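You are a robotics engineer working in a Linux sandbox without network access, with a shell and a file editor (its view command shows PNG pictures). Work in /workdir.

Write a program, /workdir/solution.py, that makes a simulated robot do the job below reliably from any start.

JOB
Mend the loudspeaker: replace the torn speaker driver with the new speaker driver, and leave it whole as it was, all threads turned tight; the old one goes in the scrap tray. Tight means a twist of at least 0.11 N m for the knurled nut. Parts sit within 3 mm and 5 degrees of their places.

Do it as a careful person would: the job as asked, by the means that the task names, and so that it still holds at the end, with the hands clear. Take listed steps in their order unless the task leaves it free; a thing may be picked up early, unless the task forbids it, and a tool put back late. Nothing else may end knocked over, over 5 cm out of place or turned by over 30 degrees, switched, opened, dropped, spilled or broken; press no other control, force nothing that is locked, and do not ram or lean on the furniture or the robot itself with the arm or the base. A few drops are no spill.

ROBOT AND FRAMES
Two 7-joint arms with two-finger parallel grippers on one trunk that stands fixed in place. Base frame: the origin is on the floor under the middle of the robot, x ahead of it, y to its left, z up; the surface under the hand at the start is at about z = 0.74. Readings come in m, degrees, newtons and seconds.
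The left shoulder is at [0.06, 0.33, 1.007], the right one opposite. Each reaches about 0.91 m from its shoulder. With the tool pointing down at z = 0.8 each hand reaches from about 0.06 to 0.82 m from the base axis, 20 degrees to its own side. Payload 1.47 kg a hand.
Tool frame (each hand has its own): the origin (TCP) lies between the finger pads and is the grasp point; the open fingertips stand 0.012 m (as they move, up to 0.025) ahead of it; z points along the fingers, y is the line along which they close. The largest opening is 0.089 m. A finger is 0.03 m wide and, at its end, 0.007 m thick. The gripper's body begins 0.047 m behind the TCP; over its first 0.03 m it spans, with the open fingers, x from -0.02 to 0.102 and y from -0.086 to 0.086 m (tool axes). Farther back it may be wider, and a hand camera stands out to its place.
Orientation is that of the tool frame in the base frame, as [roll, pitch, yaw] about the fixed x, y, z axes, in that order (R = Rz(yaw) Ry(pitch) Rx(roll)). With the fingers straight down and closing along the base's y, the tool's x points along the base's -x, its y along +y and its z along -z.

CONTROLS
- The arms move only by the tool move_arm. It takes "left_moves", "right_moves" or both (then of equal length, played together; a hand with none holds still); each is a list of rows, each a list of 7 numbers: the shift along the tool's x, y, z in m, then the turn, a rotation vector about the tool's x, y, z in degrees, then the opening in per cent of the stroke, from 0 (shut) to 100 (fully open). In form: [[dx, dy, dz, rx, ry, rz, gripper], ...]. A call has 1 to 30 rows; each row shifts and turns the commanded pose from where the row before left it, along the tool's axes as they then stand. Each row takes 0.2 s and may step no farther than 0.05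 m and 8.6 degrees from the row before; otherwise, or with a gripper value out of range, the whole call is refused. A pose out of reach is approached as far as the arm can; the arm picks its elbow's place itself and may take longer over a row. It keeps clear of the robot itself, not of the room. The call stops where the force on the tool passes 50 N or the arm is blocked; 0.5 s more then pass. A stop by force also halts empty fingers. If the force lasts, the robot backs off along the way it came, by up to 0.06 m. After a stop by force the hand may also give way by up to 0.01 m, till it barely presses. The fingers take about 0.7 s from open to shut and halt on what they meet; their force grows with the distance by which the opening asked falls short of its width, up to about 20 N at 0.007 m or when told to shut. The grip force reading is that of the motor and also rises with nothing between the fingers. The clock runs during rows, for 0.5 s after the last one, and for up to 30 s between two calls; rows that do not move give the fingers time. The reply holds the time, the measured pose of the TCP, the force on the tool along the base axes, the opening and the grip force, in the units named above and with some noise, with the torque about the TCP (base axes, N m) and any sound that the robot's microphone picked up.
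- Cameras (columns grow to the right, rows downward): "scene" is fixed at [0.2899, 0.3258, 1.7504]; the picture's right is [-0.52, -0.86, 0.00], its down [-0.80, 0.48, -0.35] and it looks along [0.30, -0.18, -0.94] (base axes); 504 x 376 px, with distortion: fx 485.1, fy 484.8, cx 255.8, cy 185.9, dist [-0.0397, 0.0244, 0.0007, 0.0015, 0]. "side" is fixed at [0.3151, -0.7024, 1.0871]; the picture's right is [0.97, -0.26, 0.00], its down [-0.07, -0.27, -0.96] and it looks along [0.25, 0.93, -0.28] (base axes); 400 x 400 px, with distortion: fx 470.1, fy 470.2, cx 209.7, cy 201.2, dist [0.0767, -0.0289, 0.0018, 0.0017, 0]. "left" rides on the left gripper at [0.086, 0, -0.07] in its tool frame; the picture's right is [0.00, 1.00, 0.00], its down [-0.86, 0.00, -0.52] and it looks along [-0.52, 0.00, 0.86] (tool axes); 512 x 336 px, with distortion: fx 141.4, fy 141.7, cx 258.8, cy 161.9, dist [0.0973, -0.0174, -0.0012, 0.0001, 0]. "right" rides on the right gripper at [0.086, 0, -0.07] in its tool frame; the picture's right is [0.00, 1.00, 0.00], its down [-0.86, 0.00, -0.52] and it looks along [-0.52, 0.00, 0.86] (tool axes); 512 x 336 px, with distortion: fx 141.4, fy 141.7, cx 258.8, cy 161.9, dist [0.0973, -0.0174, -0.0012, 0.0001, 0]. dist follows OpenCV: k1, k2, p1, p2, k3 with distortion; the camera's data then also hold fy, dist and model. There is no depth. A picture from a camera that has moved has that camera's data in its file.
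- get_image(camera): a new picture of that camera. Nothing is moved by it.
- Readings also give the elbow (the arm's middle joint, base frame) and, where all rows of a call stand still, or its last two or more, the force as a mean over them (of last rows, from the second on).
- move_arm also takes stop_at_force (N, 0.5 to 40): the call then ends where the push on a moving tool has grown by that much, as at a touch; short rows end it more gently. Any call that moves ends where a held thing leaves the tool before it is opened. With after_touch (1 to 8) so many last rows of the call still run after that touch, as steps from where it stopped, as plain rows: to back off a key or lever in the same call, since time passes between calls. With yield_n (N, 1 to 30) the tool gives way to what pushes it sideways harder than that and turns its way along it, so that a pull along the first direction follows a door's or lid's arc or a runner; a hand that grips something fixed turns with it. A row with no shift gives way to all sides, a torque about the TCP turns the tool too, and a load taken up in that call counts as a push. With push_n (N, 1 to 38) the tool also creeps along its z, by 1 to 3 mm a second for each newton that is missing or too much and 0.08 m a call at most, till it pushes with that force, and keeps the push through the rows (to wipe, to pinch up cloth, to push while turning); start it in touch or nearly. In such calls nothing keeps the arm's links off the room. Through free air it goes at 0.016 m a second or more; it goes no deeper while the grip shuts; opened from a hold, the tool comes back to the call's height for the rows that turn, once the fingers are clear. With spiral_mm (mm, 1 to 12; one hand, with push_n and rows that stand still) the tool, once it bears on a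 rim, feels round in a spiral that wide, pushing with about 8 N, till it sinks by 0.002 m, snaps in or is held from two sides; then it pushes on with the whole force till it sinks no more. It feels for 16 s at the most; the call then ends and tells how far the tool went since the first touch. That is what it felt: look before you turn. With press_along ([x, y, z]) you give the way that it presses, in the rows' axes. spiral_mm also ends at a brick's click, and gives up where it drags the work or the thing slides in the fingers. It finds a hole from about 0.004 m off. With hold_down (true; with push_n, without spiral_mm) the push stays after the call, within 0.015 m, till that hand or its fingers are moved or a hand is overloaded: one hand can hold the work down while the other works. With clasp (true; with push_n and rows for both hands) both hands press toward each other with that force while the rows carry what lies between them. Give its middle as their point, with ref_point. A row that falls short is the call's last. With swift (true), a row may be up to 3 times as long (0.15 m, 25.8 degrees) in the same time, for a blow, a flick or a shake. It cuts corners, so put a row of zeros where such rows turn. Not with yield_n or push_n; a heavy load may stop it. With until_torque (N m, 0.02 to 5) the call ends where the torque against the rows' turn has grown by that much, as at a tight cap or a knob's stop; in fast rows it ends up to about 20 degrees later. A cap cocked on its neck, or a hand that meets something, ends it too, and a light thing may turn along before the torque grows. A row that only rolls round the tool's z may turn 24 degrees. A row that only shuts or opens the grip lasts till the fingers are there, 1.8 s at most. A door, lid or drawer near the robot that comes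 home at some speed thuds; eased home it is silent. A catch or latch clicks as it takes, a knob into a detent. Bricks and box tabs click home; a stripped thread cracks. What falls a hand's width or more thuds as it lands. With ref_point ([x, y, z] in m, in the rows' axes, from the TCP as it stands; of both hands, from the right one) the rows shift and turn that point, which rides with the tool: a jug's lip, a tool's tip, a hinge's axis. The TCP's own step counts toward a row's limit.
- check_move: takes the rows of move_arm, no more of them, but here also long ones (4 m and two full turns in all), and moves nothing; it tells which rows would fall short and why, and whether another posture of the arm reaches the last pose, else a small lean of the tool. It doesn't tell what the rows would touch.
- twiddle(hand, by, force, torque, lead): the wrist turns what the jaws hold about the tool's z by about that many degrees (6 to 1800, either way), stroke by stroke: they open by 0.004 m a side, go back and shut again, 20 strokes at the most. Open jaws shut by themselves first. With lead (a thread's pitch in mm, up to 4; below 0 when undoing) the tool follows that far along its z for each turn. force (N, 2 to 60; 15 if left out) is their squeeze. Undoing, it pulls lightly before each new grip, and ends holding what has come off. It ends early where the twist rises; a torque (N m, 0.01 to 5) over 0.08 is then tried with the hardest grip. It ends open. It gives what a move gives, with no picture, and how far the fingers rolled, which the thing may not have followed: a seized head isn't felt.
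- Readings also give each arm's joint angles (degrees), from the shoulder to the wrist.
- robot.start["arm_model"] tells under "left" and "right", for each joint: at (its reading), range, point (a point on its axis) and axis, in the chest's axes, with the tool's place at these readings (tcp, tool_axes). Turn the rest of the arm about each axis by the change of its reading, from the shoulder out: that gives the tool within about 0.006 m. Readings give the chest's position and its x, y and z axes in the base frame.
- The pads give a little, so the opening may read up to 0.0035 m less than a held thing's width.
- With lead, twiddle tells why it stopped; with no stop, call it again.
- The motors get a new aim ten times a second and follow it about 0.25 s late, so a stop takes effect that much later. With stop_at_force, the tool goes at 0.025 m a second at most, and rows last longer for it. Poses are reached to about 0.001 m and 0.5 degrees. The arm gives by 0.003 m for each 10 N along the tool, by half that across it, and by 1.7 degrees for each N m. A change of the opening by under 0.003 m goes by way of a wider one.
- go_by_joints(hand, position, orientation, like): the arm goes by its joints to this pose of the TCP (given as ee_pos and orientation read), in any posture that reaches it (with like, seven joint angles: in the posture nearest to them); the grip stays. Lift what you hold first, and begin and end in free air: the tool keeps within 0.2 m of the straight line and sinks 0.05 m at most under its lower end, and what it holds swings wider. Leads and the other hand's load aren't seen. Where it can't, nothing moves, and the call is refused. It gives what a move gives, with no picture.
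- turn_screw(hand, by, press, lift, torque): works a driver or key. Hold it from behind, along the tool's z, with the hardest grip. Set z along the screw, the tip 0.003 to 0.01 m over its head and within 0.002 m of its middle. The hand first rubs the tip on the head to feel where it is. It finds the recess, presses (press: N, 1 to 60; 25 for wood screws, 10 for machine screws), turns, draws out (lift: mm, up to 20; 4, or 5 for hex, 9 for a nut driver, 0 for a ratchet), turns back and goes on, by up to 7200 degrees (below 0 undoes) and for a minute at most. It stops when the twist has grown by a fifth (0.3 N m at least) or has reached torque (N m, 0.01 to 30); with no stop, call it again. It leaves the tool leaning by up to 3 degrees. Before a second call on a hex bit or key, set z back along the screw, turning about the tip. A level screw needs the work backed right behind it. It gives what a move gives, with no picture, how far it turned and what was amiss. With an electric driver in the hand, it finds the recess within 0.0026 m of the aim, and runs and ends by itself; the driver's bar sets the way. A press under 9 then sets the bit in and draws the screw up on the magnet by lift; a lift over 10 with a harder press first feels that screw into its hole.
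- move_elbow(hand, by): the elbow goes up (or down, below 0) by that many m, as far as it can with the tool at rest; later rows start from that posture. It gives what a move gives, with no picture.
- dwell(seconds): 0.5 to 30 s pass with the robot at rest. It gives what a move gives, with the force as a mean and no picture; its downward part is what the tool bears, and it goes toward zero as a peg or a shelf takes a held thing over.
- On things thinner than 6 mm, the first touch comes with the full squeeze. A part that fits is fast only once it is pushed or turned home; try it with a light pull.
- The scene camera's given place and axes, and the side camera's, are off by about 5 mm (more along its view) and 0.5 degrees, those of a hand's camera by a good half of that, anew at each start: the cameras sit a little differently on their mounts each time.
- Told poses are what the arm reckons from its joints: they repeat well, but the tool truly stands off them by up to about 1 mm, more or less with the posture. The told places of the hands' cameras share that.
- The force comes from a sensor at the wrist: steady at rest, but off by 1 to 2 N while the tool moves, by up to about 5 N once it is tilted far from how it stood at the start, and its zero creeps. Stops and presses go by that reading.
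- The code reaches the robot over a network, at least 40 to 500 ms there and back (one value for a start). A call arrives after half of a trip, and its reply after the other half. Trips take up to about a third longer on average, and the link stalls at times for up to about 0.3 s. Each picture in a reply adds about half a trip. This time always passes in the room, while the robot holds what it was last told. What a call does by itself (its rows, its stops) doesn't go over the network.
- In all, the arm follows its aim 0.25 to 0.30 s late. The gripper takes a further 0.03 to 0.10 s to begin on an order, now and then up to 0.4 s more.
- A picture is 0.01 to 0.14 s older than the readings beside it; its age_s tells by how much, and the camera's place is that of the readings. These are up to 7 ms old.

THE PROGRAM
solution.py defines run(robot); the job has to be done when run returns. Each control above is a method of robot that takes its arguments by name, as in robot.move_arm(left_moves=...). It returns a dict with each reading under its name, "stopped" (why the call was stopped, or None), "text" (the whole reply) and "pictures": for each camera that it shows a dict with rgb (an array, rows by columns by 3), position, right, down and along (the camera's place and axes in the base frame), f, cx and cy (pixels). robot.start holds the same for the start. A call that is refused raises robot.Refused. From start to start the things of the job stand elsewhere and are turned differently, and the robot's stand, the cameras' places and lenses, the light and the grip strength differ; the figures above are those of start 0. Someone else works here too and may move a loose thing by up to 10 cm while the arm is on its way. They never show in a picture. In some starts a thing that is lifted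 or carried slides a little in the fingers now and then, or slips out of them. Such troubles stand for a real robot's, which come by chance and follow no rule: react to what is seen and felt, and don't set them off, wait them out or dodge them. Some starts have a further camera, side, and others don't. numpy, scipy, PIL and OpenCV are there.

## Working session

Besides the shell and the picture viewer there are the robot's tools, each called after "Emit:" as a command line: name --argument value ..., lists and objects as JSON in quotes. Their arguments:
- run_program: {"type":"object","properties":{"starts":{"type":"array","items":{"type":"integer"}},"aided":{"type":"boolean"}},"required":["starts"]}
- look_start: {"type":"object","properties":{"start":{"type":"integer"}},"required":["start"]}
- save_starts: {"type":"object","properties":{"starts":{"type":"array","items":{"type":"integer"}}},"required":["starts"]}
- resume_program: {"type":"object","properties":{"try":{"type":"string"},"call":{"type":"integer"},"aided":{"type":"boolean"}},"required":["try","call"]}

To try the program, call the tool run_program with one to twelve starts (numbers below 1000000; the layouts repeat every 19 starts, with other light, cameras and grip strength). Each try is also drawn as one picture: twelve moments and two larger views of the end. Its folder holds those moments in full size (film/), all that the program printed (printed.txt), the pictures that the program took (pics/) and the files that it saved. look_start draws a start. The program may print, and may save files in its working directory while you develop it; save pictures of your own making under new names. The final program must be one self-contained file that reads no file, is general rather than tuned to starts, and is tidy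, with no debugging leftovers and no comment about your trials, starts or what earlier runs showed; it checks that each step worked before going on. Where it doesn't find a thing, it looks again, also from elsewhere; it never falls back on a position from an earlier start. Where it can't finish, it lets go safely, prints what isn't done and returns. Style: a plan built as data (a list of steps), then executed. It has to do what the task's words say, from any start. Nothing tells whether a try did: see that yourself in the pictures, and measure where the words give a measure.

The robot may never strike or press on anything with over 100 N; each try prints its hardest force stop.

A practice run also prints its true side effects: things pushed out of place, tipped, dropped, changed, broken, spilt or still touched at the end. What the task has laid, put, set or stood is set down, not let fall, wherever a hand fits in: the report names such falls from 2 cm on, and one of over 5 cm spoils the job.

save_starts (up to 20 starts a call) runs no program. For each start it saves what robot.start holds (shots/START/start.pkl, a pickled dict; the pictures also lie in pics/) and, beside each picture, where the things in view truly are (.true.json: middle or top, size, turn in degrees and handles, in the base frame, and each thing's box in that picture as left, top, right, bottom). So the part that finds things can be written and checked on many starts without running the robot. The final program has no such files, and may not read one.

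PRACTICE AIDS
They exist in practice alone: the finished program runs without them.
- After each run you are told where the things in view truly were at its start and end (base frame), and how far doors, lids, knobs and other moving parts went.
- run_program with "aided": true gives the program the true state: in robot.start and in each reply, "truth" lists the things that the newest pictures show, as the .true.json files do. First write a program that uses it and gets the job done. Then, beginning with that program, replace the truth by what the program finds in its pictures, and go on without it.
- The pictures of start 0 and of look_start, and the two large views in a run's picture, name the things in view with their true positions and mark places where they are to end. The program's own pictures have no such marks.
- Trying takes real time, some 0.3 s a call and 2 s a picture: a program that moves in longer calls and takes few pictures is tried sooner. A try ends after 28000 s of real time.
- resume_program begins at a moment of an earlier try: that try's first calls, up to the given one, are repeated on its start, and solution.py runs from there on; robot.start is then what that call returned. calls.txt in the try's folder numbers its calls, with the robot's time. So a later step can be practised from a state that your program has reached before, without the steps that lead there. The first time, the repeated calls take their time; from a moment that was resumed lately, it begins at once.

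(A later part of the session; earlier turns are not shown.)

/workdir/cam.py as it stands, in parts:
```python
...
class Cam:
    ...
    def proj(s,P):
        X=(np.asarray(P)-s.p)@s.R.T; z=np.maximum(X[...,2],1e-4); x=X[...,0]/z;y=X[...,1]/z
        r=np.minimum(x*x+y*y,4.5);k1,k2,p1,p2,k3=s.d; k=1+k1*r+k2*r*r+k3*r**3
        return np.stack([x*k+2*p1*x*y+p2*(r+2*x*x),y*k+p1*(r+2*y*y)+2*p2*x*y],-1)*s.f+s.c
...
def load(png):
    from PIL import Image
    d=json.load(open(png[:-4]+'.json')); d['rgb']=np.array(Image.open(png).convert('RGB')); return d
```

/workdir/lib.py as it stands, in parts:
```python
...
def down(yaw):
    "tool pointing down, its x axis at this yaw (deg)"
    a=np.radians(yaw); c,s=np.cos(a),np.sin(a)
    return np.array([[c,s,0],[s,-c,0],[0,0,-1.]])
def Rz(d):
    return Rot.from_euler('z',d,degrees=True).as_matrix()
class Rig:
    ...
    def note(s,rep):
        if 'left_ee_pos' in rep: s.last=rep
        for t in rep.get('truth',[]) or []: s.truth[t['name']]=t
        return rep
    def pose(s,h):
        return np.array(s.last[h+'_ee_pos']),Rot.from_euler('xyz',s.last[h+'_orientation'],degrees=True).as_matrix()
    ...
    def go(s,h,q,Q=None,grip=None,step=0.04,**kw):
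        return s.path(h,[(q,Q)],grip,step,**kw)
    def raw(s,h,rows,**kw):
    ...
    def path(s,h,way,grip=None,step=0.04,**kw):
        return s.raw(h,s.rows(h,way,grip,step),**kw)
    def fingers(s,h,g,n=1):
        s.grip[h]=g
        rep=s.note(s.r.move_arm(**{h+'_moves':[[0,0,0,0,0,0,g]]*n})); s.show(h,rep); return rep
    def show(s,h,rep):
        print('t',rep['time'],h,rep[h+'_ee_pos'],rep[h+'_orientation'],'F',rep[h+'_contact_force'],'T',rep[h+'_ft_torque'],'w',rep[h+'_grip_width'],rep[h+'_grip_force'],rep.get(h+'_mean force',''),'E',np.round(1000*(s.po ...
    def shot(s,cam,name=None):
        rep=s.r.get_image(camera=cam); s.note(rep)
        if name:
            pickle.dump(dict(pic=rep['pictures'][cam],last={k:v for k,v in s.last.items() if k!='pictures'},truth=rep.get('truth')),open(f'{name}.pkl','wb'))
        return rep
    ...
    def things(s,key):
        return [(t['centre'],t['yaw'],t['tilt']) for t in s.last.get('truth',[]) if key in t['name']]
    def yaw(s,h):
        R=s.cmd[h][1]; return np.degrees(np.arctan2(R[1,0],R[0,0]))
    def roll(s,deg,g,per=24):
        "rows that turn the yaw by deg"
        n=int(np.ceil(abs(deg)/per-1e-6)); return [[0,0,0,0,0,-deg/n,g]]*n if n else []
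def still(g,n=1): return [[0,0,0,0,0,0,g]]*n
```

```bash
cd /workdir && cat > solution.py <<'E'
import sys,time; sys.path.insert(0,'/workdir')
from lib import *
def run(robot):
    g=Rig(robot); h='left'; g.grip[h]=0
    c=np.array([0.5848,0.1188]); R=down(121.7); g.quiet=True
    g.go(h,[*c,0.872]); g.raw(h,g.roll(-148.3 if g.yaw(h)<0 else 0,0))
    g.go(h,[*c,0.872],R)
    print('yaw',g.yaw(h))
    # how finely does it move
    for k in range(14):
        rep=g.go(h,[c[0]+0.0002*k,c[1],0.872]); print(k,np.round(1000*(g.pose(h)[0]-[*c,0.872]),1),rep[h+'_orientation'],rep[h+'_joint angles'])
    rng=np.random.default_rng(0)
    for d in (0.002,0.005,0.015):
      E=[]
      for k in range(5):
        t=np.r_[c+rng.uniform(-.001,.001,2),0.870]
        g.path(h,[(t+[0,0,d],R),(t,R)]); E.append(np.round(1000*(g.pose(h)[0]-t),1))
      print(d,*E)
    for off,push,sp in [((1.2,0),4,2),((0,-1.5),4,3),((-1.5,1.5),4,3),((2.5,0),8,3),((0,1.0),8,2),((0,0),4,2)]:
        t=c+np.array(off)/1000
        g.go(h,[*t,0.868],R); rep=g.go(h,[*t,0.856],stop_at_force=2.0,step=0.002); print(off,'touch',rep['time'],rep[h+'_ee_pos'])
        rep=g.note(robot.move_arm(left_moves=still(0,3),push_n=push,spiral_mm=sp)); g.show(h,rep)
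        g.cmd[h]=g.pose(h)
        g.shot(h); print('   ',g.things('nut')[-1],g.things('cabinet'))
        rep=g.go(h,g.pose(h)[0]*[1,1,0]+[0,0,0.870]); g.show(h,rep)
E
```

```text
(no output)
```

Emit:
resume_program --try "007_start0" --call 42 --aided true

```text
start 0: the program ran to its end; ended at 201 s after 62 calls; force stops 0; side effects: speaker nut is still touched; picture: runs/012_start0/film.png
truly, at the start (base frame, m): loudspeaker cabinet middle [0.588, 0.153, 0.783], turned -124.0 degrees; new speaker driver middle [0.548, 0.477, 0.765], turned 170.0 degrees; speaker grille middle [0.606, 0.18, 0.828], turned -124.0 degrees; speaker scrap top [0.593, -0.145, 0.744], turned -104.0 degrees; spares tray middle [0.562, 0.416, 0.747], turned -80.0 degrees; scrap tray middle [0.593, -0.145, 0.754], turned -104.0 degrees
truly, at the end (base frame, m): loudspeaker cabinet middle [0.589, 0.153, 0.783], turned -124.0 degrees; new speaker driver middle [0.548, 0.477, 0.765], turned 170.0 degrees; knurled nut middle [0.627, 0.241, 0.826], turned -124.0 degrees; knurled nut middle [0.655, 0.222, 0.826], turned -124.0 degrees; knurled nut middle [0.558, 0.138, 0.826], turned -124.0 degrees; knurled nut middle [0.586, 0.118, 0.841], turned -36.0 degrees; speaker grille middle [0.401, 0.399, 0.753], turned -90.0 degrees; torn speaker driver middle [0.607, 0.18, 0.806], turned -124.0 degrees; speaker scrap top [0.593, -0.145, 0.744], turned -104.0 degrees; loudspeaker leaflet middle [0.846, 0.255, 0.873], turned -86.0 degrees; scrap tray middle [0.593, -0.145, 0.754], turned -104.0 degrees; spares tray middle [0.562, 0.416, 0.747], turned -80.0 degrees; screen cloth middle [0.809, -0.172, 0.753], its own corners [[0.691, -0.276, 0.741],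 [0.902, -0.276, 0.741], [0.919, -0.079, 0.744], [0.701, -0.074, 0.742]], 43% lying open
7] F [-0.2, 0.0, 0.8] T [-0.03, -0.03, 0.0] w 0.0129 19.7 [0.1, -0.17, 3.58] E [ 2.  -2.4 -4.7] stopped in row 3 (left hand): it sank and bears again, or is held from two sides; the comm ['the left tool went since the first touch: [0.002, -0.0022, -0.0047]']
    ([0.585, 0.119, 0.831], -35.0, 0) [([0.588, 0.153, 0.783], -124.0, 0)]
t 165.5 left [0.5858, 0.1177, 0.8697] [-179.6, -0.1, 121.7] F [-0.2, 0.2, -0.8] T [-0.02, -0.03, 0.01] w 0.0129 20.1  E [ 0.5 -0.2 -0.3]  []
(2.5, 0) touch 167.9 [0.5872, 0.1186, 0.8658]
t 172.5 left [0.585, 0.1179, 0.8602] [179.6, 0.2, 121.7] F [0.8, 0.1, 0.8] T [-0.05, -0.06, 0.01] w 0.0129 20.2 [-0.11, 0.61, 6.53] E [-2.3 -0.9 -5.6] stopped in row 3 (left hand): it sank and bears again, or is held from two sides; the comm ['the left tool went since the first touch: [-0.0024, -0.0006, -0.0053]']
    ([0.585, 0.119, 0.831], -36.0, 0) [([0.588, 0.153, 0.783], -124.0, 0)]
t 173.8 left [0.5847, 0.1183, 0.87] [179.7, 0.2, 121.7] F [0.1, 0.4, -0.4] T [-0.05, 0.03, 0.0] w 0.0129 19.9  E [-0.3  0.4  0. ]  []
(0, 1.0) touch 176.8 [0.5847, 0.1193, 0.8607]
t 191.1 left [0.5844, 0.119, 0.8588] [179.8, 1.1, 123.5] F [-0.3, -0.7, -0.2] T [-0.06, -0.02, -0.05] w 0.0129 19.8 [-1.12, -1.94, 7.54] E [-0.4 -0.8 -1.9] stopped in row 3 (left hand): it sank and bears again, or is held from two sides; the comm ['left hand out of reach, approached as far as the arm can: row 3 (row 3: joint 7 at its end (1 is at the shoulder); short by 0.0 m and 0.0 degrees)', 'the left tool went since the first touch: [-0.0005, 0.0004, -0.0015]']
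    ([0.585, 0.119, 0.831], -34.0, 0) [([0.588, 0.154, 0.783], -124.0, 0)]
t 192.5 left [0.5844, 0.119, 0.8697] [179.8, 1.1, 123.6] F [-0.1, 0.2, -0.4] T [-0.03, -0.01, 0.01] w 0.0129 19.5  E [ 0.   0.  -0.3]  []
(0, 0) touch 195.4 [0.5851, 0.1185, 0.8596]
t 200.0 left [0.5852, 0.1184, 0.8596] [-180.0, -0.4, 121.6] F [-0.3, 0.0, -0.1] T [-0.04, 0.03, -0.01] w 0.0129 20.0 [0.49, 0.31, 3.68] E [ 0.4 -0.4  0. ] stopped in row 3 (left hand): it sank and bears again, or is held from two sides; the comm ['left hand out of reach, approached as far as the arm can: row 3 (row 3: joint 7 at its end (1 is at the shoulder); short by 0.0 m and 0.0 degrees)', 'the left tool went since the first touch: [0.0002, -0.0001, -0.0001]']
    ([0.586, 0.119, 0.831], -36.0, 0) [([0.588, 0.153, 0.783], -124.0, 0)]
t 201.2 left [0.5858, 0.118, 0.8742] [179.8, 0.1, 121.6] F [-1.2, 0.4, 1.7] T [-0.07, -0.14, 0.01] w 0.0129 19.4  E [ 0.6 -0.4  4.2]  []
```

```bash
cd /workdir && cut -c1-330 runs/012_start0/printed.txt | head -36
```

```text
yaw 121.70000000000002
0 [0.1 0.2 0.1] [179.8, 0.0, 121.5] [-34.0, 84.9, 101.8, 96.0, -83.8, 101.2, -175.4]
1 [0.1 0.  0.2] [179.8, 0.1, 121.5] [-33.7, 86.1, 102.8, 96.0, -84.9, 102.3, -175.3]
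2 [0.1 0.3 0.2] [179.8, 0.0, 121.5] [-33.7, 86.0, 102.8, 96.0, -84.9, 102.3, -175.3]
3 [0.  0.2 0.1] [179.8, 0.0, 121.5] [-33.5, 87.0, 103.6, 96.0, -85.7, 103.2, -175.2]
4 [0.1 0.3 0.2] [179.8, 0.0, 121.5] [-33.5, 87.0, 103.6, 95.9, -85.7, 103.1, -175.2]
5 [1.3 0.5 0.3] [179.8, 0.1, 121.5] [-33.1, 88.1, 104.6, 95.7, -86.8, 104.2, -175.3]
6 [1.3 0.7 0.3] [179.8, 0.1, 121.5] [-33.1, 88.1, 104.5, 95.7, -86.8, 104.2, -175.3]
7 [1.3 0.6 0.3] [179.7, 0.0, 121.5] [-32.8, 89.2, 105.5, 95.6, -87.9, 105.4, -175.3]
8 [1.2 0.4 0.3] [179.8, 0.0, 121.5] [-32.4, 90.5, 106.6, 95.6, -89.0, 106.5, -175.3]
9 [1.4 0.6 0.3] [179.8, 0.1, 121.5] [-32.1, 91.6, 107.6, 95.6, -90.1, 107.6, -175.3]
10 [1.3 0.6 0.3] [179.8, 0.0, 121.5] [-32.1, 91.6, 107.6, 95.6, -90.1, 107.6, -175.3]
11 [ 2.3  0.  -0.2] [179.8, 0.0, 121.5] [-31.9, 91.5, 107.5, 95.3, -90.1, 107.6, -175.4]
12 [ 2.3  0.1 -0.2] [179.8, 0.0, 121.5] [-31.9, 91.5, 107.5, 95.3, -90.1, 107.6, -175.4]
13 [ 2.3  0.1 -0.2] [179.8, 0.0, 121.5] [-31.9, 91.5, 107.5, 95.3, -90.1, 107.6, -175.4]
0.002 [0.5 0.9 0.1] [ 0.   0.8 -0.1] [0.3 0.6 0.1] [0.6 0.9 0.3] [0.6 0.5 0.1]
0.005 [0.5 0.2 0.3] [0.4 0.4 0.5] [0.5 0.1 0.4] [1.  0.3 0.1] [0.4 0.2 0.4]
0.015 [-0.6  0.4  0.2] [ 0.5  0.1 -0.2] [0.4 0.  0.5] [0.3 0.2 0.6] [0.4 0.4 0.3]
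(1.2, 0) touch 137.9 [0.586, 0.1184, 0.8642]
t 145.2 left [0.5853, 0.1174, 0.8597] [179.9, -0.3, 121.5] F [-0.9, -0.2, 0.2] T [-0.07, -0.01, 0.0] w 0.0129 19.8 [-0.43, -1.09, 3.42] E [-0.7 -1.4 -4.5] stopped in row 3 (left hand): it sank and bears again, or is held from two sides; the comm ['left hand out of reach, approached as far as the arm can: row 3 (row 3: joint 7 at
    ([0.585, 0.119, 0.831], -35.0, 0) [([0.588, 0.154, 0.783], -124.0, 0)]
t 146.6 left [0.5853, 0.1175, 0.8696] [179.9, -0.2, 121.5] F [-0.7, 0.2, -0.5] T [-0.02, -0.09, 0.0] w 0.0129 20.5  E [ 0.   0.1 -0.4]  []
(0, -1.5) touch 149.1 [0.5853, 0.1175, 0.8634]
t 153.2 left [0.585, 0.1176, 0.86] [179.6, 0.5, 121.6] F [0.7, 0.2, -0.4] T [-0.03, -0.02, 0.0] w 0.0129 20.2 [-0.1, 0.58, 3.09] E [ 0.2  0.3 -3.4] stopped in row 3 (left hand): it sank and bears again, or is held from two sides; the comm ['the left tool went since the first touch: [-0.0003, 0.0001, 0.0]']
    ([0.585, 0.119, 0.831], -35.0, 0) [([0.588, 0.153, 0.783], -124.0, 0)]
t 154.6 left [0.5852, 0.1179, 0.8698] [179.6, 0.3, 121.7] F [-0.2, 0.2, -0.7] T [-0.02, -0.02, 0.0] w 0.0129 19.8  E [ 0.2  0.3 -0.2]  []
(-1.5, 1.5) touch 156.9 [0.583, 0.12, 0.8651]
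t 164.1 left [0.5853, 0.1179, 0.8604] [-179.6, -0.2, 121.7] F [-0.2, 0.0, 0.8] T [-0.03, -0.03, 0.0] w 0.0129 19.7 [0.1, -0.17, 3.58] E [ 2.  -2.4 -4.7] stopped in row 3 (left hand): it sank and bears again, or is held from two sides; the comm ['the left tool went since the first touch: [0.002, -0.0022, -0.0047]']
    ([0.585, 0.119, 0.831], -35.0, 0) [([0.588, 0.153, 0.783], -124.0, 0)]
t 165.5 left [0.5858, 0.1177, 0.8697] [-179.6, -0.1, 121.7] F [-0.2, 0.2, -0.8] T [-0.02, -0.03, 0.01] w 0.0129 20.1  E [ 0.5 -0.2 -0.3]  []
(2.5, 0) touch 167.9 [0.5872, 0.1186, 0.8658]
t 172.5 left [0.585, 0.1179, 0.8602] [179.6, 0.2, 121.7] F [0.8, 0.1, 0.8] T [-0.05, -0.06, 0.01] w 0.0129 20.2 [-0.11, 0.61, 6.53] E [-2.3 -0.9 -5.6] stopped in row 3 (left hand): it sank and bears again, or is held from two sides; the comm ['the left tool went since the first touch: [-0.0024, -0.0006, -0.0053]']
    ([0.585, 0.119, 0.831], -36.0, 0) [([0.588, 0.153, 0.783], -124.0, 0)]
t 173.8 left [0.5847, 0.1183, 0.87] [179.7, 0.2, 121.7] F [0.1, 0.4, -0.4] T [-0.05, 0.03, 0.0] w 0.0129 19.9  E [-0.3  0.4  0. ]  []
(0, 1.0) touch 176.8 [0.5847, 0.1193, 0.8607]
t 191.1 left [0.5844, 0.119, 0.8588] [179.8, 1.1, 123.5] F [-0.3, -0.7, -0.2] T [-0.06, -0.02, -0.05] w 0.0129 19.8 [-1.12, -1.94, 7.54] E [-0.4 -0.8 -1.9] stopped in row 3 (left hand): it sank and bears again, or is held from two sides; the comm ['left hand out of reach, approached as far as the arm can: row 3 (row 3: joint 7 a
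```

```bash
cd /workdir && grep -o "it sank and.*" runs/012_start0/printed.txt | head -1; tail -n +168 runs/008_start0/calls.txt | head -40 | tr '\n' ';'; cut -c1-230 runs/008_start0/printed.txt | head -50; sed -n 1,60p runs/008_start0/solution.py
```

```text
it sank and bears again, or is held from two sides; the comm ['left hand out of reach, approached as far as the arm can: row 3 (row 3: joint 7 at its end (1 is at the shoulder); short by 0.0 m and 0.0 degrees)', 'the left tool went since the first touch: [-0.0009, -0.0011, -0.0043]']
168 377.1 s move_arm;169 377.3 s get_image;170 379.7 s go_by_joints;171 381.9 s go_by_joints;172 383.4 s move_arm;173 383.6 s get_image;174 384.8 s move_arm;175 385.0 s get_image;176 386.5 s move_arm;177 388.4 s move_arm;178 388.6 s get_image;179 390.0 s move_arm;180 391.9 s move_arm;181 392.8 s move_arm;182 394.1 s move_arm;183 394.3 s get_image;184 395.4 s move_arm;185 396.5 s move_arm;186 397.6 s move_arm;187 398.7 s move_arm;188 399.8 s move_arm;189 400.9 s move_arm;190 402.2 s move_arm;191 403.4 s move_arm;192 405.5 s move_arm;193 406.6 s move_arm;194 406.9 s get_image;195 407.2 s get_image;196 408.4 s move_arm;197 409.3 s move_arm;198 412.1 s move_arm;199 412.3 s get_image;200 413.9 s move_arm;201 414.8 s move_arm;202 417.7 s move_arm;203 417.9 s get_image;204 419.5 s move_arm;205 420.4 s move_arm;206 422.0 s move_arm;207 422.2 s get_image;like [ -22.5  -32.5    0.   132.8    0.    79.6 -112.5]
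t 379.7 right [0.3496, -0.45, 1.0503] [-179.9, 0.0, 90.0] F [-0.2, -0.1, 0.1] T [0.01, -0.03, 0.0] w 0.0888 0.1  E [-0.4  0.   0.3]  []
like [ 18.4 -10.    0.  130.6   0.   59.4 -71.6]
t 381.9 left [0.45, 0.1997, 0.9501] [179.8, 0.1, -90.0] F [-0.4, 0.2, -0.2] T [-0.02, -0.06, -0.02] w 0.0216 0.0  E [ 0.  -0.3  0.1]  []
t 383.4 left [0.4194, 0.12, 0.8403] [-180.0, 0.1, -90.0] F [0.0, 0.1, 0.2] T [-0.02, -0.01, -0.02] w 0.0357 0.0  E [-0.6  0.   0.3]  []
t 384.8 left [0.4202, 0.0803, 0.8004] [-180.0, 0.0, -90.0] F [-0.4, 0.0, 0.1] T [0.0, -0.06, -0.01] w 0.0357 0.1  E [0.2 0.3 0.4]  []
t 386.5 left [0.4187, 0.0803, 0.8996] [-179.9, -0.1, -90.0] F [-0.5, 0.1, -0.6] T [-0.02, -0.08, -0.02] w 0.0357 0.0  E [-1.3  0.3 -0.4]  []
t 388.4 left [0.6067, 0.1798, 0.8998] [179.8, 0.1, -124.2] F [0.4, -0.3, 0.0] T [0.03, 0.04, -0.02] w 0.0609 0.1  E [ 0.7 -0.5 -0.2]  []
t 390.0 left [0.6059, 0.1801, 0.8446] [179.9, 0.1, -124.0] F [-0.3, 0.1, -0.5] T [-0.01, -0.04, -0.02] w 0.0609 0.0  E [-0.1 -0.2 -0.4]  []
t 391.9 left [0.6061, 0.1801, 0.8354] [-180.0, 0.1, -124.0] F [-0.1, -0.1, 0.5] T [0.0, -0.04, -0.01] w 0.0609 0.5  E [ 0.1 -0.2  0. ] stopped in row 6 (left hand): the force on the tool changed by as much as was asked; the c []
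t 392.8 left [0.6062, 0.1802, 0.8374] [-180.0, 0.1, -124.0] F [-0.4, 0.2, -0.3] T [-0.02, -0.05, -0.02] w 0.0609 0.0  E [ 0.2 -0.1  0. ]  []
t 394.1 left [0.6062, 0.1802, 0.8375] [-180.0, 0.1, -124.0] F [-0.1, 0.1, -0.1] T [-0.02, -0.01, -0.01] w 0.0519 19.8 [-0.46, 0.18, 0.04] E [ 0.2 -0.1  0.1]  []
t 395.4 left [0.6061, 0.1804, 0.8395] [-180.0, 0.1, -124.0] F [-0.6, 0.1, -1.2] T [-0.01, -0.07, -0.02] w 0.0519 19.4  E [0.1 0.1 0.1]  []
t 396.5 left [0.6062, 0.1804, 0.8393] [-180.0, 0.1, -124.0] F [-0.6, 0.1, -1.7] T [-0.01, -0.08, -0.02] w 0.0519 19.4 [-0.58, 0.11, -1.63] E [ 0.2  0.1 -0.1]  []
t 397.6 left [0.6065, 0.1801, 0.8431] [-180.0, 0.1, -124.0] F [-0.6, 0.4, -1.7] T [-0.05, -0.09, -0.02] w 0.0519 19.9  E [ 0.5 -0.2 -0.3]  []
t 398.7 left [0.6064, 0.1801, 0.8435] [-180.0, 0.1, -124.0] F [-0.5, 0.3, -1.6] T [-0.04, -0.07, -0.01] w 0.0519 19.9 [-0.48, 0.15, -1.63] E [ 0.4 -0.2  0.1]  []
t 399.8 left [0.6057, 0.1807, 0.8495] [-180.0, 0.1, -124.0] F [-0.5, 0.1, -1.7] T [-0.01, -0.07, -0.02] w 0.0519 20.1  E [-0.3  0.4  0.1]  []
t 400.9 left [0.6058, 0.1806, 0.8493] [-180.0, 0.1, -124.0] F [-0.5, 0.1, -1.6] T [-0.01, -0.06, -0.01] w 0.0519 19.8 [-0.37, 0.03, -1.68] E [-0.2  0.3 -0.1]  []
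t 402.2 left [0.6061, 0.1805, 0.8609] [-180.0, 0.1, -124.0] F [-0.3, 0.0, -1.9] T [0.01, -0.04, -0.02] w 0.0519 20.0  E [0.1 0.2 0.5]  []
t 403.4 left [0.606, 0.1805, 0.8605] [-180.0, 0.1, -124.0] F [-0.3, -0.1, -1.9] T [0.03, -0.04, -0.01] w 0.0519 20.0 [-0.3, -0.1, -1.76] E [0.  0.2 0.1]  []
t 405.5 left [0.606, 0.1805, 0.8859] [-180.0, 0.1, -124.0] F [-0.5, 0.0, -1.8] T [0.0, -0.05, -0.01] w 0.0519 19.8  E [0.  0.2 0.5]  []
t 406.6 left [0.6062, 0.1805, 0.8858] [-180.0, 0.1, -124.0] F [-0.4, 0.2, -1.9] T [-0.03, -0.04, -0.02] w 0.0519 20.2 [-0.39, 0.05, -1.86] E [0.2 0.2 0.4]  []
[([0.606, 0.18, 0.855], -124.0, 0)]
t 408.4 left [0.6055, 0.1797, 0.8552] [-180.0, 0.1, -124.1] F [-0.5, 0.0, -1.7] T [0.01, -0.06, -0.01] w 0.0519 20.1  E [-0.5 -0.6 -0.2]  []
offset 0 0 0
t 412.1 left [0.6062, 0.1801, 0.8378] [180.0, 0.2, -124.1] F [-0.5, 0.1, 0.4] T [0.11, -0.21, 0.0] w 0.0519 20.3  E [ 0.2 -0.2  0. ] stopped in row 10 (left hand): the force on the tool changed by as much as was asked; the  []
[([0.606, 0.18, 0.807], -124.0, 0)] [([0.588, 0.154, 0.783], -124.0, 0)]
offset 1 0 0
t 417.7 left [0.6057, 0.1793, 0.8379] [180.0, 0.1, -124.0] F [-0.2, -0.1, -0.4] T [-0.07, -0.06, 0.03] w 0.0519 19.4  E [ 0.3 -0.2  0. ] stopped in row 11 (left hand): the force on the tool changed by as much as was asked; the  []
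[([0.606, 0.179, 0.807], -124.0, 0)] [([0.588, 0.154, 0.783], -124.0, 0)]
offset 2 0 0
t 422.0 left [0.6052, 0.1783, 0.8495] [180.0, 0.2, -124.1] F [-0.4, 0.3, -0.1] T [0.07, -0.11, 0.0] w 0.0519 19.9  E [ 0.3 -0.3  0. ] stopped in row 4 (left hand): the force on the tool changed by as much as was asked; the c []
[([0.605, 0.178, 0.819], -124.0, 0)] [([0.588, 0.154, 0.783], -124.0, 0)]
offset 3 0 0
t 425.8 left [0.6043, 0.1774, 0.8497] [-180.0, 0.2, -124.1] F [-0.3, -0.2, -0.4] T [0.03, -0.1, -0.03] w 0.0519 20.2  E [-0.  -0.4  0. ] stopped in row 4 (left hand): the force on the tool changed by as much as was asked; the c []
[([0.604, 0.177, 0.819], -124.0, 0)] [([0.588, 0.154, 0.783], -124.0, 0)]
offset 0 1 0
t 429.5 left [0.6072, 0.1798, 0.8493] [180.0, 0.1, -124.0] F [-0.6, 0.2, -0.2] T [-0.06, -0.01, -0.01] w 0.0519 19.8  E [0.4 0.1 0. ] stopped in row 4 (left hand): the force on the tool changed by as much as was asked; the c []
[([0.607, 0.179, 0.818], -124.0, 0)] [([0.588, 0.154, 0.783], -124.0, 0)]
offset 0 2 0
t 433.4 left [0.6082, 0.1793, 0.8497] [180.0, 0.2, -124.1] F [-0.3, -0.3, -0.3] T [0.06, -0.04, 0.0] w 0.0519 19.9  E [0.5 0.1 0. ] stopped in row 4 (left hand): the force on the tool changed by as much as was asked; the c []
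[([0.608, 0.179, 0.819], -124.0, 0)] [([0.588, 0.154, 0.783], -124.0, 0)]
offset 0 3 0
t 437.1 left [0.6082, 0.1788, 0.8496] [180.0, 0.1, -124.1] F [-1.0, 0.1, -0.6] T [0.05, -0.06, -0.04] w 0.0519 19.5  E [-0.3  0.2  0. ] stopped in row 4 (left hand): the force on the tool changed by as much as was asked; the c []
[([0.608, 0.178, 0.819], -124.0, 0)] [([0.588, 0.154, 0.783], -124.0, 0)]
offset 0 0 1
t 440.9 left [0.6057, 0.1801, 0.8487] [179.8, 0.1, -123.2] F [-0.6, 0.1, -2.2] T [-0.04, -0.04, -0.12] w 0.0519 20.3  E [-0.3 -0.2  0. ] stopped in row 5 (left hand): the force on the tool changed by as much as was asked; the c []
[([0.606, 0.18, 0.818], -123.0, 0)] [([0.588, 0.154, 0.783], -124.0, 0)]
offset 0 0 2
t 444.9 left [0.6066, 0.1804, 0.8493] [179.9, 0.0, -122.1] F [-0.2, 0.3, -0.3] T [-0.12, -0.04, -0.03] w 0.0519 19.6  E [0.6 0.1 0. ] stopped in row 5 (left hand): the force on the tool changed by as much as was asked; the c []
import sys,time; sys.path.insert(0,'/workdir')
from lib import *
def run(robot):
    g=Rig(robot); h='left'
    c=np.array([0.606,0.1803,0]); yaw=-124; Q=down(yaw)
    g.jump('right',[0.35,-0.45,1.05],90)
    g.jump(h,[0.45,0.2,0.95],-90)
    g.go(h,[0.42,0.12,0.84],down(-90),grip=40); g.shot(h)
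    g.go(h,[0.42,0.08,0.80],down(-90)); g.shot(h)
    g.go(h,[0.42,0.08,0.90],down(-90))
    g.go(h,[c[0],c[1],0.90],Q,grip=68); g.shot(h)
    g.go(h,[c[0],c[1],0.845],Q)
    g.go(h,[c[0],c[1],0.83],Q,step=0.003,stop_at_force=3)
    z=g.cmd[h][0][2]
    g.go(h,[c[0],c[1],z+0.002])
    g.fingers(h,0,2); g.shot(h)
    for dz in (0.004,0.008,0.014,0.025,0.05):
        g.go(h,[c[0],c[1],z+dz],step=0.004); g.raw(h,still(0,2))
    g.shot(h); g.shot('side'); print(g.things('torn'))
    g.go(h,[c[0],c[1],z+0.02])
    for dx,dy,da in [(0,0,0),(1,0,0),(2,0,0),(3,0,0),(0,1,0),(0,2,0),(0,3,0),(0,0,1),(0,0,2)]:
        p=c+Rz(yaw)@np.array([dx,dy,0])/1000
        print('offset',dx,dy,da)
        g.quiet=True
        g.go(h,[p[0],p[1],z+0.018],down(yaw+da))
        g.quiet=False
        g.go(h,[p[0],p[1],z-0.003],step=0.002,stop_at_force=3)
        g.shot(h); print(g.things('torn'),g.things('cabinet'))
        g.quiet=True
        g.go(h,[p[0],p[1],z+0.018],step=0.004)
    g.quiet=False
    g.go(h,[c[0],c[1],z+0.05],Q)
    g.go(h,[0.42,0.29,z+0.05],down(-90))
    g.go(h,[0.42,0.29,0.80])
    g.go(h,[0.42,0.29,0.77],step=0.003,stop_at_force=3)
    g.shot('side')
    g.fingers(h,80); g.go(h,[0.42,0.29,0.9]); g.shot(h)
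    g.go(h,[c[0],c[1],0.90],Q,grip=100); g.shot(h); g.shot('side')
    g.go(h,[c[0],c[1],0.85],Q,grip=100); g.shot(h)
```

```bash
cd /workdir && cat > solution.py <<'E'
import sys,time; sys.path.insert(0,'/workdir')
from lib import *
def run(robot):
    g=Rig(robot); h='left'; g.grip[h]=0; g.quiet=True
    c=np.array([0.6062,0.1803,0]); yaw=-124; z=0.8354
    for dx,dy,da,push in [(2,0,0,5),(0,2,0,5),(1.5,-1.5,0.7,5),(0,0,1.3,5),(-2,1,-1,5),(0,0,0,5)]:
        p=c+Rz(yaw)@np.array([dx,dy,0])/1000
        g.go(h,[p[0],p[1],z+0.019],down(yaw+da))
        rep=g.go(h,[p[0],p[1],z-0.003],step=0.002,stop_at_force=2.5); print('offset',dx,dy,da,rep['time'],rep[h+'_ee_pos'])
        if rep[h+'_ee_pos'][2]>0.84:
            rep=g.note(robot.move_arm(left_moves=still(0,3),push_n=push,spiral_mm=3)); print('  ',rep['time'],rep[h+'_ee_pos'],rep[h+'_orientation'],rep[h+'_mean force'],rep['stopped'],[l for l in rep['text'].split('\n') if 'touch' in l])
        g.cmd[h]=g.pose(h)
        g.shot(h); print('   ',g.things('torn'),g.things('cabinet'))
        if (dx,dy,da)!=(0,0,0): g.go(h,g.pose(h)[0]*[1,1,0]+[0,0,z+0.019],step=0.004)
    g.quiet=False
    g.fingers(h,68); g.go(h,[c[0],c[1],0.90],down(yaw),grip=85)
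    g.go(h,[0.401,0.399,0.90],down(-90)); g.go(h,[0.401,0.399,0.83]); g.shot(h); t=g.truth['speaker grille']; print(t)
    g.go(h,[*t['centre'][:2],0.768],down(t['yaw'])); g.fingers(h,0,2); g.shot(h)
    g.go(h,[*t['centre'][:2],0.88]); g.go(h,[c[0],c[1],0.88],down(yaw)); g.shot(h); print(g.things('grille'))
    g.quiet=True
    for dx,dy,da in [(0,0,0),(1.5,0,0),(3,0,0),(0,1.5,0),(0,3,0),(0,0,2),(0,0,4),(0,0,0)]:
        p=c+Rz(yaw)@np.array([dx,dy,0])/1000
        g.go(h,[p[0],p[1],0.862],down(yaw+da))
        rep=g.go(h,[p[0],p[1],0.835],step=0.002,stop_at_force=3); print('offset',dx,dy,da,rep['time'],rep[h+'_ee_pos'],rep[h+'_contact_force'],[l for l in rep['text'].split('\n') if not l.startswith(('left_','right_','chest','time','left joints','right joints','stopped in'))])
        g.shot(h); print('   ',g.things('grille'),g.things('cabinet'))
        if (dx,dy,da)!=(0,0,0) or rep['time']<480: g.go(h,g.pose(h)[0]*[1,1,0]+[0,0,0.862],step=0.004)
    g.fingers(h,85); g.go(h,[c[0],c[1],0.92]); g.shot(h); print('   ',g.things('grille'),g.things('cabinet'))
E
```

```text
(no output)
```

Emit:
resume_program --try "008_start0" --call 195 --aided true

```text
start 0: the program ran to its end; ended at 536 s after 73 calls; force stops 0; side effects: none; picture: runs/013_start0/film.png
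truly, at the start (base frame, m): loudspeaker cabinet middle [0.588, 0.153, 0.783], turned -124.0 degrees; new speaker driver middle [0.548, 0.477, 0.765], turned 170.0 degrees; speaker grille middle [0.606, 0.18, 0.828], turned -124.0 degrees; speaker scrap top [0.593, -0.145, 0.744], turned -104.0 degrees; spares tray middle [0.562, 0.416, 0.747], turned -80.0 degrees; scrap tray middle [0.593, -0.145, 0.754], turned -104.0 degrees
truly, at the end (base frame, m): loudspeaker cabinet middle [0.588, 0.153, 0.783], turned -124.0 degrees; new speaker driver middle [0.548, 0.477, 0.765], turned 170.0 degrees; knurled nut middle [0.421, 0.079, 0.746], turned -176.0 degrees; knurled nut middle [0.401, 0.1, 0.748], turned 98.0 degrees; knurled nut middle [0.401, 0.149, 0.748], turned 144.0 degrees; knurled nut middle [0.401, 0.199, 0.748], turned 132.0 degrees; speaker grille middle [0.606, 0.18, 0.829], turned -124.0 degrees; torn speaker driver middle [0.606, 0.179, 0.806], turned -124.0 degrees; speaker scrap top [0.593, -0.145, 0.744], turned -104.0 degrees; loudspeaker leaflet middle [0.846, 0.255, 0.873], turned -86.0 degrees; spares tray middle [0.562, 0.416, 0.747], turned -80.0 degrees; scrap tray middle [0.593, -0.145, 0.754], turned -104.0 degrees; red plug middle [0.597, -0.468, 0.745], turned -85.0 degrees; red loom middle [0.62, -0.386, 0.743]; red plug middle [0.643, -0.468, 0.745], turned -95.0 degrees; screen cloth middle [0.809, -0.172, 0.753], its own corners [[0.691, -0.276, 0.741], [0.902, -0.276, 0.741], [0.919, -0.079, 0.744], [0.701, -0.074, 0.742]], 43% lying open
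4.5] F [-0.3, 0.0, -0.3] T [-0.01, -0.03, 0.0] w 0.0753 0.0  E [-0.3 -0.9  0.2]  []
t 494.8 left [0.4032, 0.3983, 0.8995] [-179.8, -0.1, -90.2] F [-0.4, -0.2, -0.4] T [0.02, -0.05, -0.01] w 0.0753 0.0  E [ 2.2 -0.7 -0.5]  []
t 495.9 left [0.4025, 0.3981, 0.83] [180.0, -0.2, -90.2] F [-0.7, 0.1, -0.9] T [-0.02, -0.08, -0.01] w 0.0753 0.2  E [ 1.5 -0.9  0. ]  []
{'name': 'speaker grille', 'centre': [0.401, 0.399, 0.753], 'size': [0.19, 0.059, 0.026], 'yaw': -90.0, 'tilt': 0, 'foot_top_z': [0.74, 0.766]}
t 498.1 left [0.4027, 0.3984, 0.7678] [-179.8, -0.1, -90.2] F [-0.4, 0.3, -0.4] T [-0.04, -0.05, -0.01] w 0.0753 0.1  E [ 1.7 -0.6 -0.2]  []
t 499.6 left [0.403, 0.3985, 0.768] [-180.0, -0.1, -90.2] F [-0.4, 0.2, 0.2] T [0.09, -0.01, -0.01] w 0.0591 20.2 [-0.57, 0.07, 0.32] E [ 2.  -0.5 -0. ]  []
t 501.3 left [0.4012, 0.3989, 0.8795] [179.9, -0.1, -90.2] F [-0.5, 0.1, -0.4] T [-0.02, -0.06, -0.02] w 0.0588 19.7  E [ 0.2 -0.1 -0.5]  []
t 503.6 left [0.6077, 0.1794, 0.8803] [-179.7, 0.3, -124.3] F [-0.3, 0.4, -0.8] T [-0.07, -0.05, -0.02] w 0.0588 19.9  E [ 1.5 -0.9  0.3]  []
[([0.608, 0.18, 0.859], -124.0, 0)]
offset 0 0 0 506.1 [0.6075, 0.1795, 0.8625] [-0.3, -0.3, 1.3] []
    [([0.608, 0.18, 0.842], -124.0, 1)] [([0.588, 0.153, 0.783], -124.0, 0)]
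offset 1.5 0 0 508.6 [0.6066, 0.1783, 0.8621] [0.0, 0.4, 1.2] []
    [([0.608, 0.179, 0.841], -124.0, 1)] [([0.588, 0.153, 0.783], -124.0, 0)]
offset 3 0 0 513.0 [0.6054, 0.1773, 0.8542] [-0.7, 0.7, 0.2] []
    [([0.606, 0.178, 0.833], -124.0, 0)] [([0.588, 0.153, 0.783], -124.0, 0)]
offset 0 1.5 0 516.8 [0.6077, 0.1791, 0.8574] [-0.8, 0.3, -1.2] []
    [([0.608, 0.18, 0.837], -124.0, 0)] [([0.588, 0.153, 0.783], -124.0, 0)]
offset 0 3 0 520.5 [0.6091, 0.1786, 0.8624] [-0.7, 0.3, -1.1] []
    [([0.61, 0.179, 0.841], -124.0, 0)] [([0.588, 0.153, 0.783], -124.0, 0)]
offset 0 0 2 524.6 [0.6075, 0.1799, 0.8546] [-0.4, 0.7, -0.2] []
    [([0.608, 0.18, 0.834], -122.0, 0)] [([0.588, 0.153, 0.783], -124.0, 0)]
offset 0 0 4 529.0 [0.6078, 0.1797, 0.8552] [-0.5, 0.0, 1.0] []
    [([0.608, 0.18, 0.834], -120.0, 0)] [([0.588, 0.153, 0.783], -124.0, 0)]
offset 0 0 0 533.4 [0.6064, 0.1797, 0.8537] [-1.0, 0.2, 0.0] []
    [([0.607, 0.18, 0.833], -124.0, 0)] [([0.588, 0.153, 0.783], -124.0, 0)]
t 534.8 left [0.6072, 0.1797, 0.8536] [-180.0, -0.2, -124.2] F [-0.6, 0.3, -0.3] T [-0.05, -0.09, -0.03] w 0.0753 0.0 [-0.66, 0.14, -0.23] E [ 1.  -0.6 -0.1]  []
    [([0.606, 0.18, 0.829], -124.0, 0)] [([0.588, 0.153, 0.783], -124.0, 0)]
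```

```bash
cd /workdir; cut -c1-420 runs/013_start0/printed.txt
```

```text
offset 2 0 0 411.6 [0.6049, 0.178, 0.8534]
   415.7 [0.6058, 0.1791, 0.8415] [179.9, -0.2, -123.8] [-0.87, 0.7, 1.58] stopped in row 3 (left hand): it sank and bears again, or is held from two sides; the commanded pose is now the measured one ['the left tool went since the first touch: [0.0007, 0.001, -0.012]']
    [([0.606, 0.179, 0.806], -124.0, 0)] [([0.588, 0.154, 0.783], -124.0, 0)]
offset 0 2 0 419.6 [0.6082, 0.1788, 0.8532]
   424.5 [0.6061, 0.1788, 0.8413] [179.9, 0.3, -124.0] [-1.65, 0.73, 1.82] stopped in row 3 (left hand): it sank and bears again, or is held from two sides; the commanded pose is now the measured one ['the left tool went since the first touch: [-0.0024, 0.0, -0.012]']
    [([0.606, 0.179, 0.807], -124.0, 0)] [([0.588, 0.154, 0.783], -124.0, 0)]
offset 1.5 -1.5 0.7 428.8 [0.604, 0.1801, 0.8512]
   447.1 [0.606, 0.181, 0.8413] [180.0, 0.0, -122.0] [-0.35, 0.31, 2.66] None ['the left tool went since the first touch: [0.0014, 0.0013, -0.0001]']
    [([0.606, 0.181, 0.807], -124.0, 0)] [([0.588, 0.153, 0.783], -124.0, 0)]
offset 0 0 1.3 452.2 [0.6064, 0.1808, 0.8413]
   457.9 [0.6038, 0.18, 0.8415] [-179.8, 0.2, -121.8] [-1.24, -0.04, 3.1] stopped in row 3 (left hand): it sank and bears again, or is held from two sides; the commanded pose is now the measured one ['the left tool went since the first touch: [-0.0027, -0.0008, 0.0001]']
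    [([0.604, 0.18, 0.807], -124.0, 0)] [([0.588, 0.153, 0.783], -124.0, 0)]
offset -2 1 -1 462.0 [0.6087, 0.1809, 0.8533]
   474.2 [0.6053, 0.1787, 0.8415] [-179.9, 1.2, -121.2] [-0.8, 0.8, 2.7] stopped in row 3 (left hand): it sank and bears again, or is held from two sides; the commanded pose is now the measured one ['the left tool went since the first touch: [-0.0036, -0.0022, -0.0118]']
    [([0.606, 0.179, 0.806], -124.0, 0)] [([0.588, 0.153, 0.783], -124.0, 0)]
offset 0 0 0 478.3 [0.6068, 0.1804, 0.8533]
   489.2 [0.6042, 0.1777, 0.8477] [-179.9, 4.2, -122.6] [-1.15, -0.26, 2.97] stopped in row 3 (left hand): it sank and bears again, or is held from two sides; the commanded pose is now the measured one ['the left tool went since the first touch: [-0.0027, -0.0024, -0.0057]']
    [([0.606, 0.18, 0.813], -125.0, 5)] [([0.588, 0.153, 0.783], -124.0, 0)]
t 490.6 left [0.6053, 0.1772, 0.8488] [-179.7, 4.2, -122.7] F [-0.4, 0.0, -0.5] T [-0.01, -0.04, -0.02] w 0.0603 0.1 [-0.4, -0.06, -0.65] E [ 1.1 -0.5  1.1]  []
t 491.7 left [0.6059, 0.1794, 0.9002] [-179.9, 0.0, -124.5] F [-0.3, 0.0, -0.3] T [-0.01, -0.03, 0.0] w 0.0753 0.0  E [-0.3 -0.9  0.2]  []
t 494.8 left [0.4032, 0.3983, 0.8995] [-179.8, -0.1, -90.2] F [-0.4, -0.2, -0.4] T [0.02, -0.05, -0.01] w 0.0753 0.0  E [ 2.2 -0.7 -0.5]  []
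t 495.9 left [0.4025, 0.3981, 0.83] [180.0, -0.2, -90.2] F [-0.7, 0.1, -0.9] T [-0.02, -0.08, -0.01] w 0.0753 0.2  E [ 1.5 -0.9  0. ]  []
{'name': 'speaker grille', 'centre': [0.401, 0.399, 0.753], 'size': [0.19, 0.059, 0.026], 'yaw': -90.0, 'tilt': 0, 'foot_top_z': [0.74, 0.766]}
t 498.1 left [0.4027, 0.3984, 0.7678] [-179.8, -0.1, -90.2] F [-0.4, 0.3, -0.4] T [-0.04, -0.05, -0.01] w 0.0753 0.1  E [ 1.7 -0.6 -0.2]  []
t 499.6 left [0.403, 0.3985, 0.768] [-180.0, -0.1, -90.2] F [-0.4, 0.2, 0.2] T [0.09, -0.01, -0.01] w 0.0591 20.2 [-0.57, 0.07, 0.32] E [ 2.  -0.5 -0. ]  []
t 501.3 left [0.4012, 0.3989, 0.8795] [179.9, -0.1, -90.2] F [-0.5, 0.1, -0.4] T [-0.02, -0.06, -0.02] w 0.0588 19.7  E [ 0.2 -0.1 -0.5]  []
t 503.6 left [0.6077, 0.1794, 0.8803] [-179.7, 0.3, -124.3] F [-0.3, 0.4, -0.8] T [-0.07, -0.05, -0.02] w 0.0588 19.9  E [ 1.5 -0.9  0.3]  []
[([0.608, 0.18, 0.859], -124.0, 0)]
offset 0 0 0 506.1 [0.6075, 0.1795, 0.8625] [-0.3, -0.3, 1.3] []
    [([0.608, 0.18, 0.842], -124.0, 1)] [([0.588, 0.153, 0.783], -124.0, 0)]
offset 1.5 0 0 508.6 [0.6066, 0.1783, 0.8621] [0.0, 0.4, 1.2] []
    [([0.608, 0.179, 0.841], -124.0, 1)] [([0.588, 0.153, 0.783], -124.0, 0)]
offset 3 0 0 513.0 [0.6054, 0.1773, 0.8542] [-0.7, 0.7, 0.2] []
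    [([0.606, 0.178, 0.833], -124.0, 0)] [([0.588, 0.153, 0.783], -124.0, 0)]
offset 0 1.5 0 516.8 [0.6077, 0.1791, 0.8574] [-0.8, 0.3, -1.2] []
    [([0.608, 0.18, 0.837], -124.0, 0)] [([0.588, 0.153, 0.783], -124.0, 0)]
offset 0 3 0 520.5 [0.6091, 0.1786, 0.8624] [-0.7, 0.3, -1.1] []
    [([0.61, 0.179, 0.841], -124.0, 0)] [([0.588, 0.153, 0.783], -124.0, 0)]
offset 0 0 2 524.6 [0.6075, 0.1799, 0.8546] [-0.4, 0.7, -0.2] []
    [([0.608, 0.18, 0.834], -122.0, 0)] [([0.588, 0.153, 0.783], -124.0, 0)]
offset 0 0 4 529.0 [0.6078, 0.1797, 0.8552] [-0.5, 0.0, 1.0] []
    [([0.608, 0.18, 0.834], -120.0, 0)] [([0.588, 0.153, 0.783], -124.0, 0)]
offset 0 0 0 533.4 [0.6064, 0.1797, 0.8537] [-1.0, 0.2, 0.0] []
    [([0.607, 0.18, 0.833], -124.0, 0)] [([0.588, 0.153, 0.783], -124.0, 0)]
t 534.8 left [0.6072, 0.1797, 0.8536] [-180.0, -0.2, -124.2] F [-0.6, 0.3, -0.3] T [-0.05, -0.09, -0.03] w 0.0753 0.0 [-0.66, 0.14, -0.23] E [ 1.  -0.6 -0.1]  []
    [([0.606, 0.18, 0.829], -124.0, 0)] [([0.588, 0.153, 0.783], -124.0, 0)]
```

```bash
cd /workdir && cat > orth.py <<'E'
from cam import *
from PIL import Image,ImageDraw
def lo(png,c,yaw,z,L=0.16,W=0.065,res=0.00025):
    C=Cam(load(png)); a=np.radians(yaw)
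    v,u=np.mgrid[W:-W:-res,-L:L:res]
    P=np.stack([c[0]+u*np.cos(a)-v*np.sin(a),c[1]+u*np.sin(a)+v*np.cos(a),0*u+z],-1)
    uv=C.proj(P).astype(np.float32); im=Image.fromarray(cv2.remap(C.rgb,uv[...,0],uv[...,1],cv2.INTER_CUBIC)); d=ImageDraw.Draw(im)
    for k in range(-16,17):
        x=(k*0.01+L)/res; d.line([x,0,x,8],fill='yellow'); d.text((x+2,8),str(k),fill='yellow')
        y=(W-k*0.01)/res; d.line([0,y,8,y],fill='yellow'); d.text((10,y),str(k),fill='yellow')
    return im
if __name__=='__main__':
    c=(0.6062,0.1802)
    ims=[lo('runs/008_start0/pics/283_left.png',c,-124,0.815,0.19),lo('runs/003_start0/pics/040_left.png',c,-124,0.827,0.19),lo('runs/003_start0/pics/004_left.png',c,-124,0.841,0.19)]
    M=Image.new('RGB',(ims[0].width,sum(i.height for i in ims)))
    for k,i in enumerate(ims): M.paste(i,(0,k*i.height))
    M.save('my/a1.png')
E
python3 orth.py; python3 - <<'E'
from PIL import Image
a=Image.open('/workdir/runs/008_start0/pics/234_side.png').crop((80,90,260,230)).resize((900,700),Image.LANCZOS)
b=Image.open('/workdir/runs/008_start0/pics/278_side.png').crop((0,100,260,300)).resize((910,700),Image.LANCZOS)
M=Image.new('RGB',(1810,700));M.paste(a,(0,0));M.paste(b,(900,0));M.save('/workdir/my/a2.png')
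E
```

```text
(no output)
```

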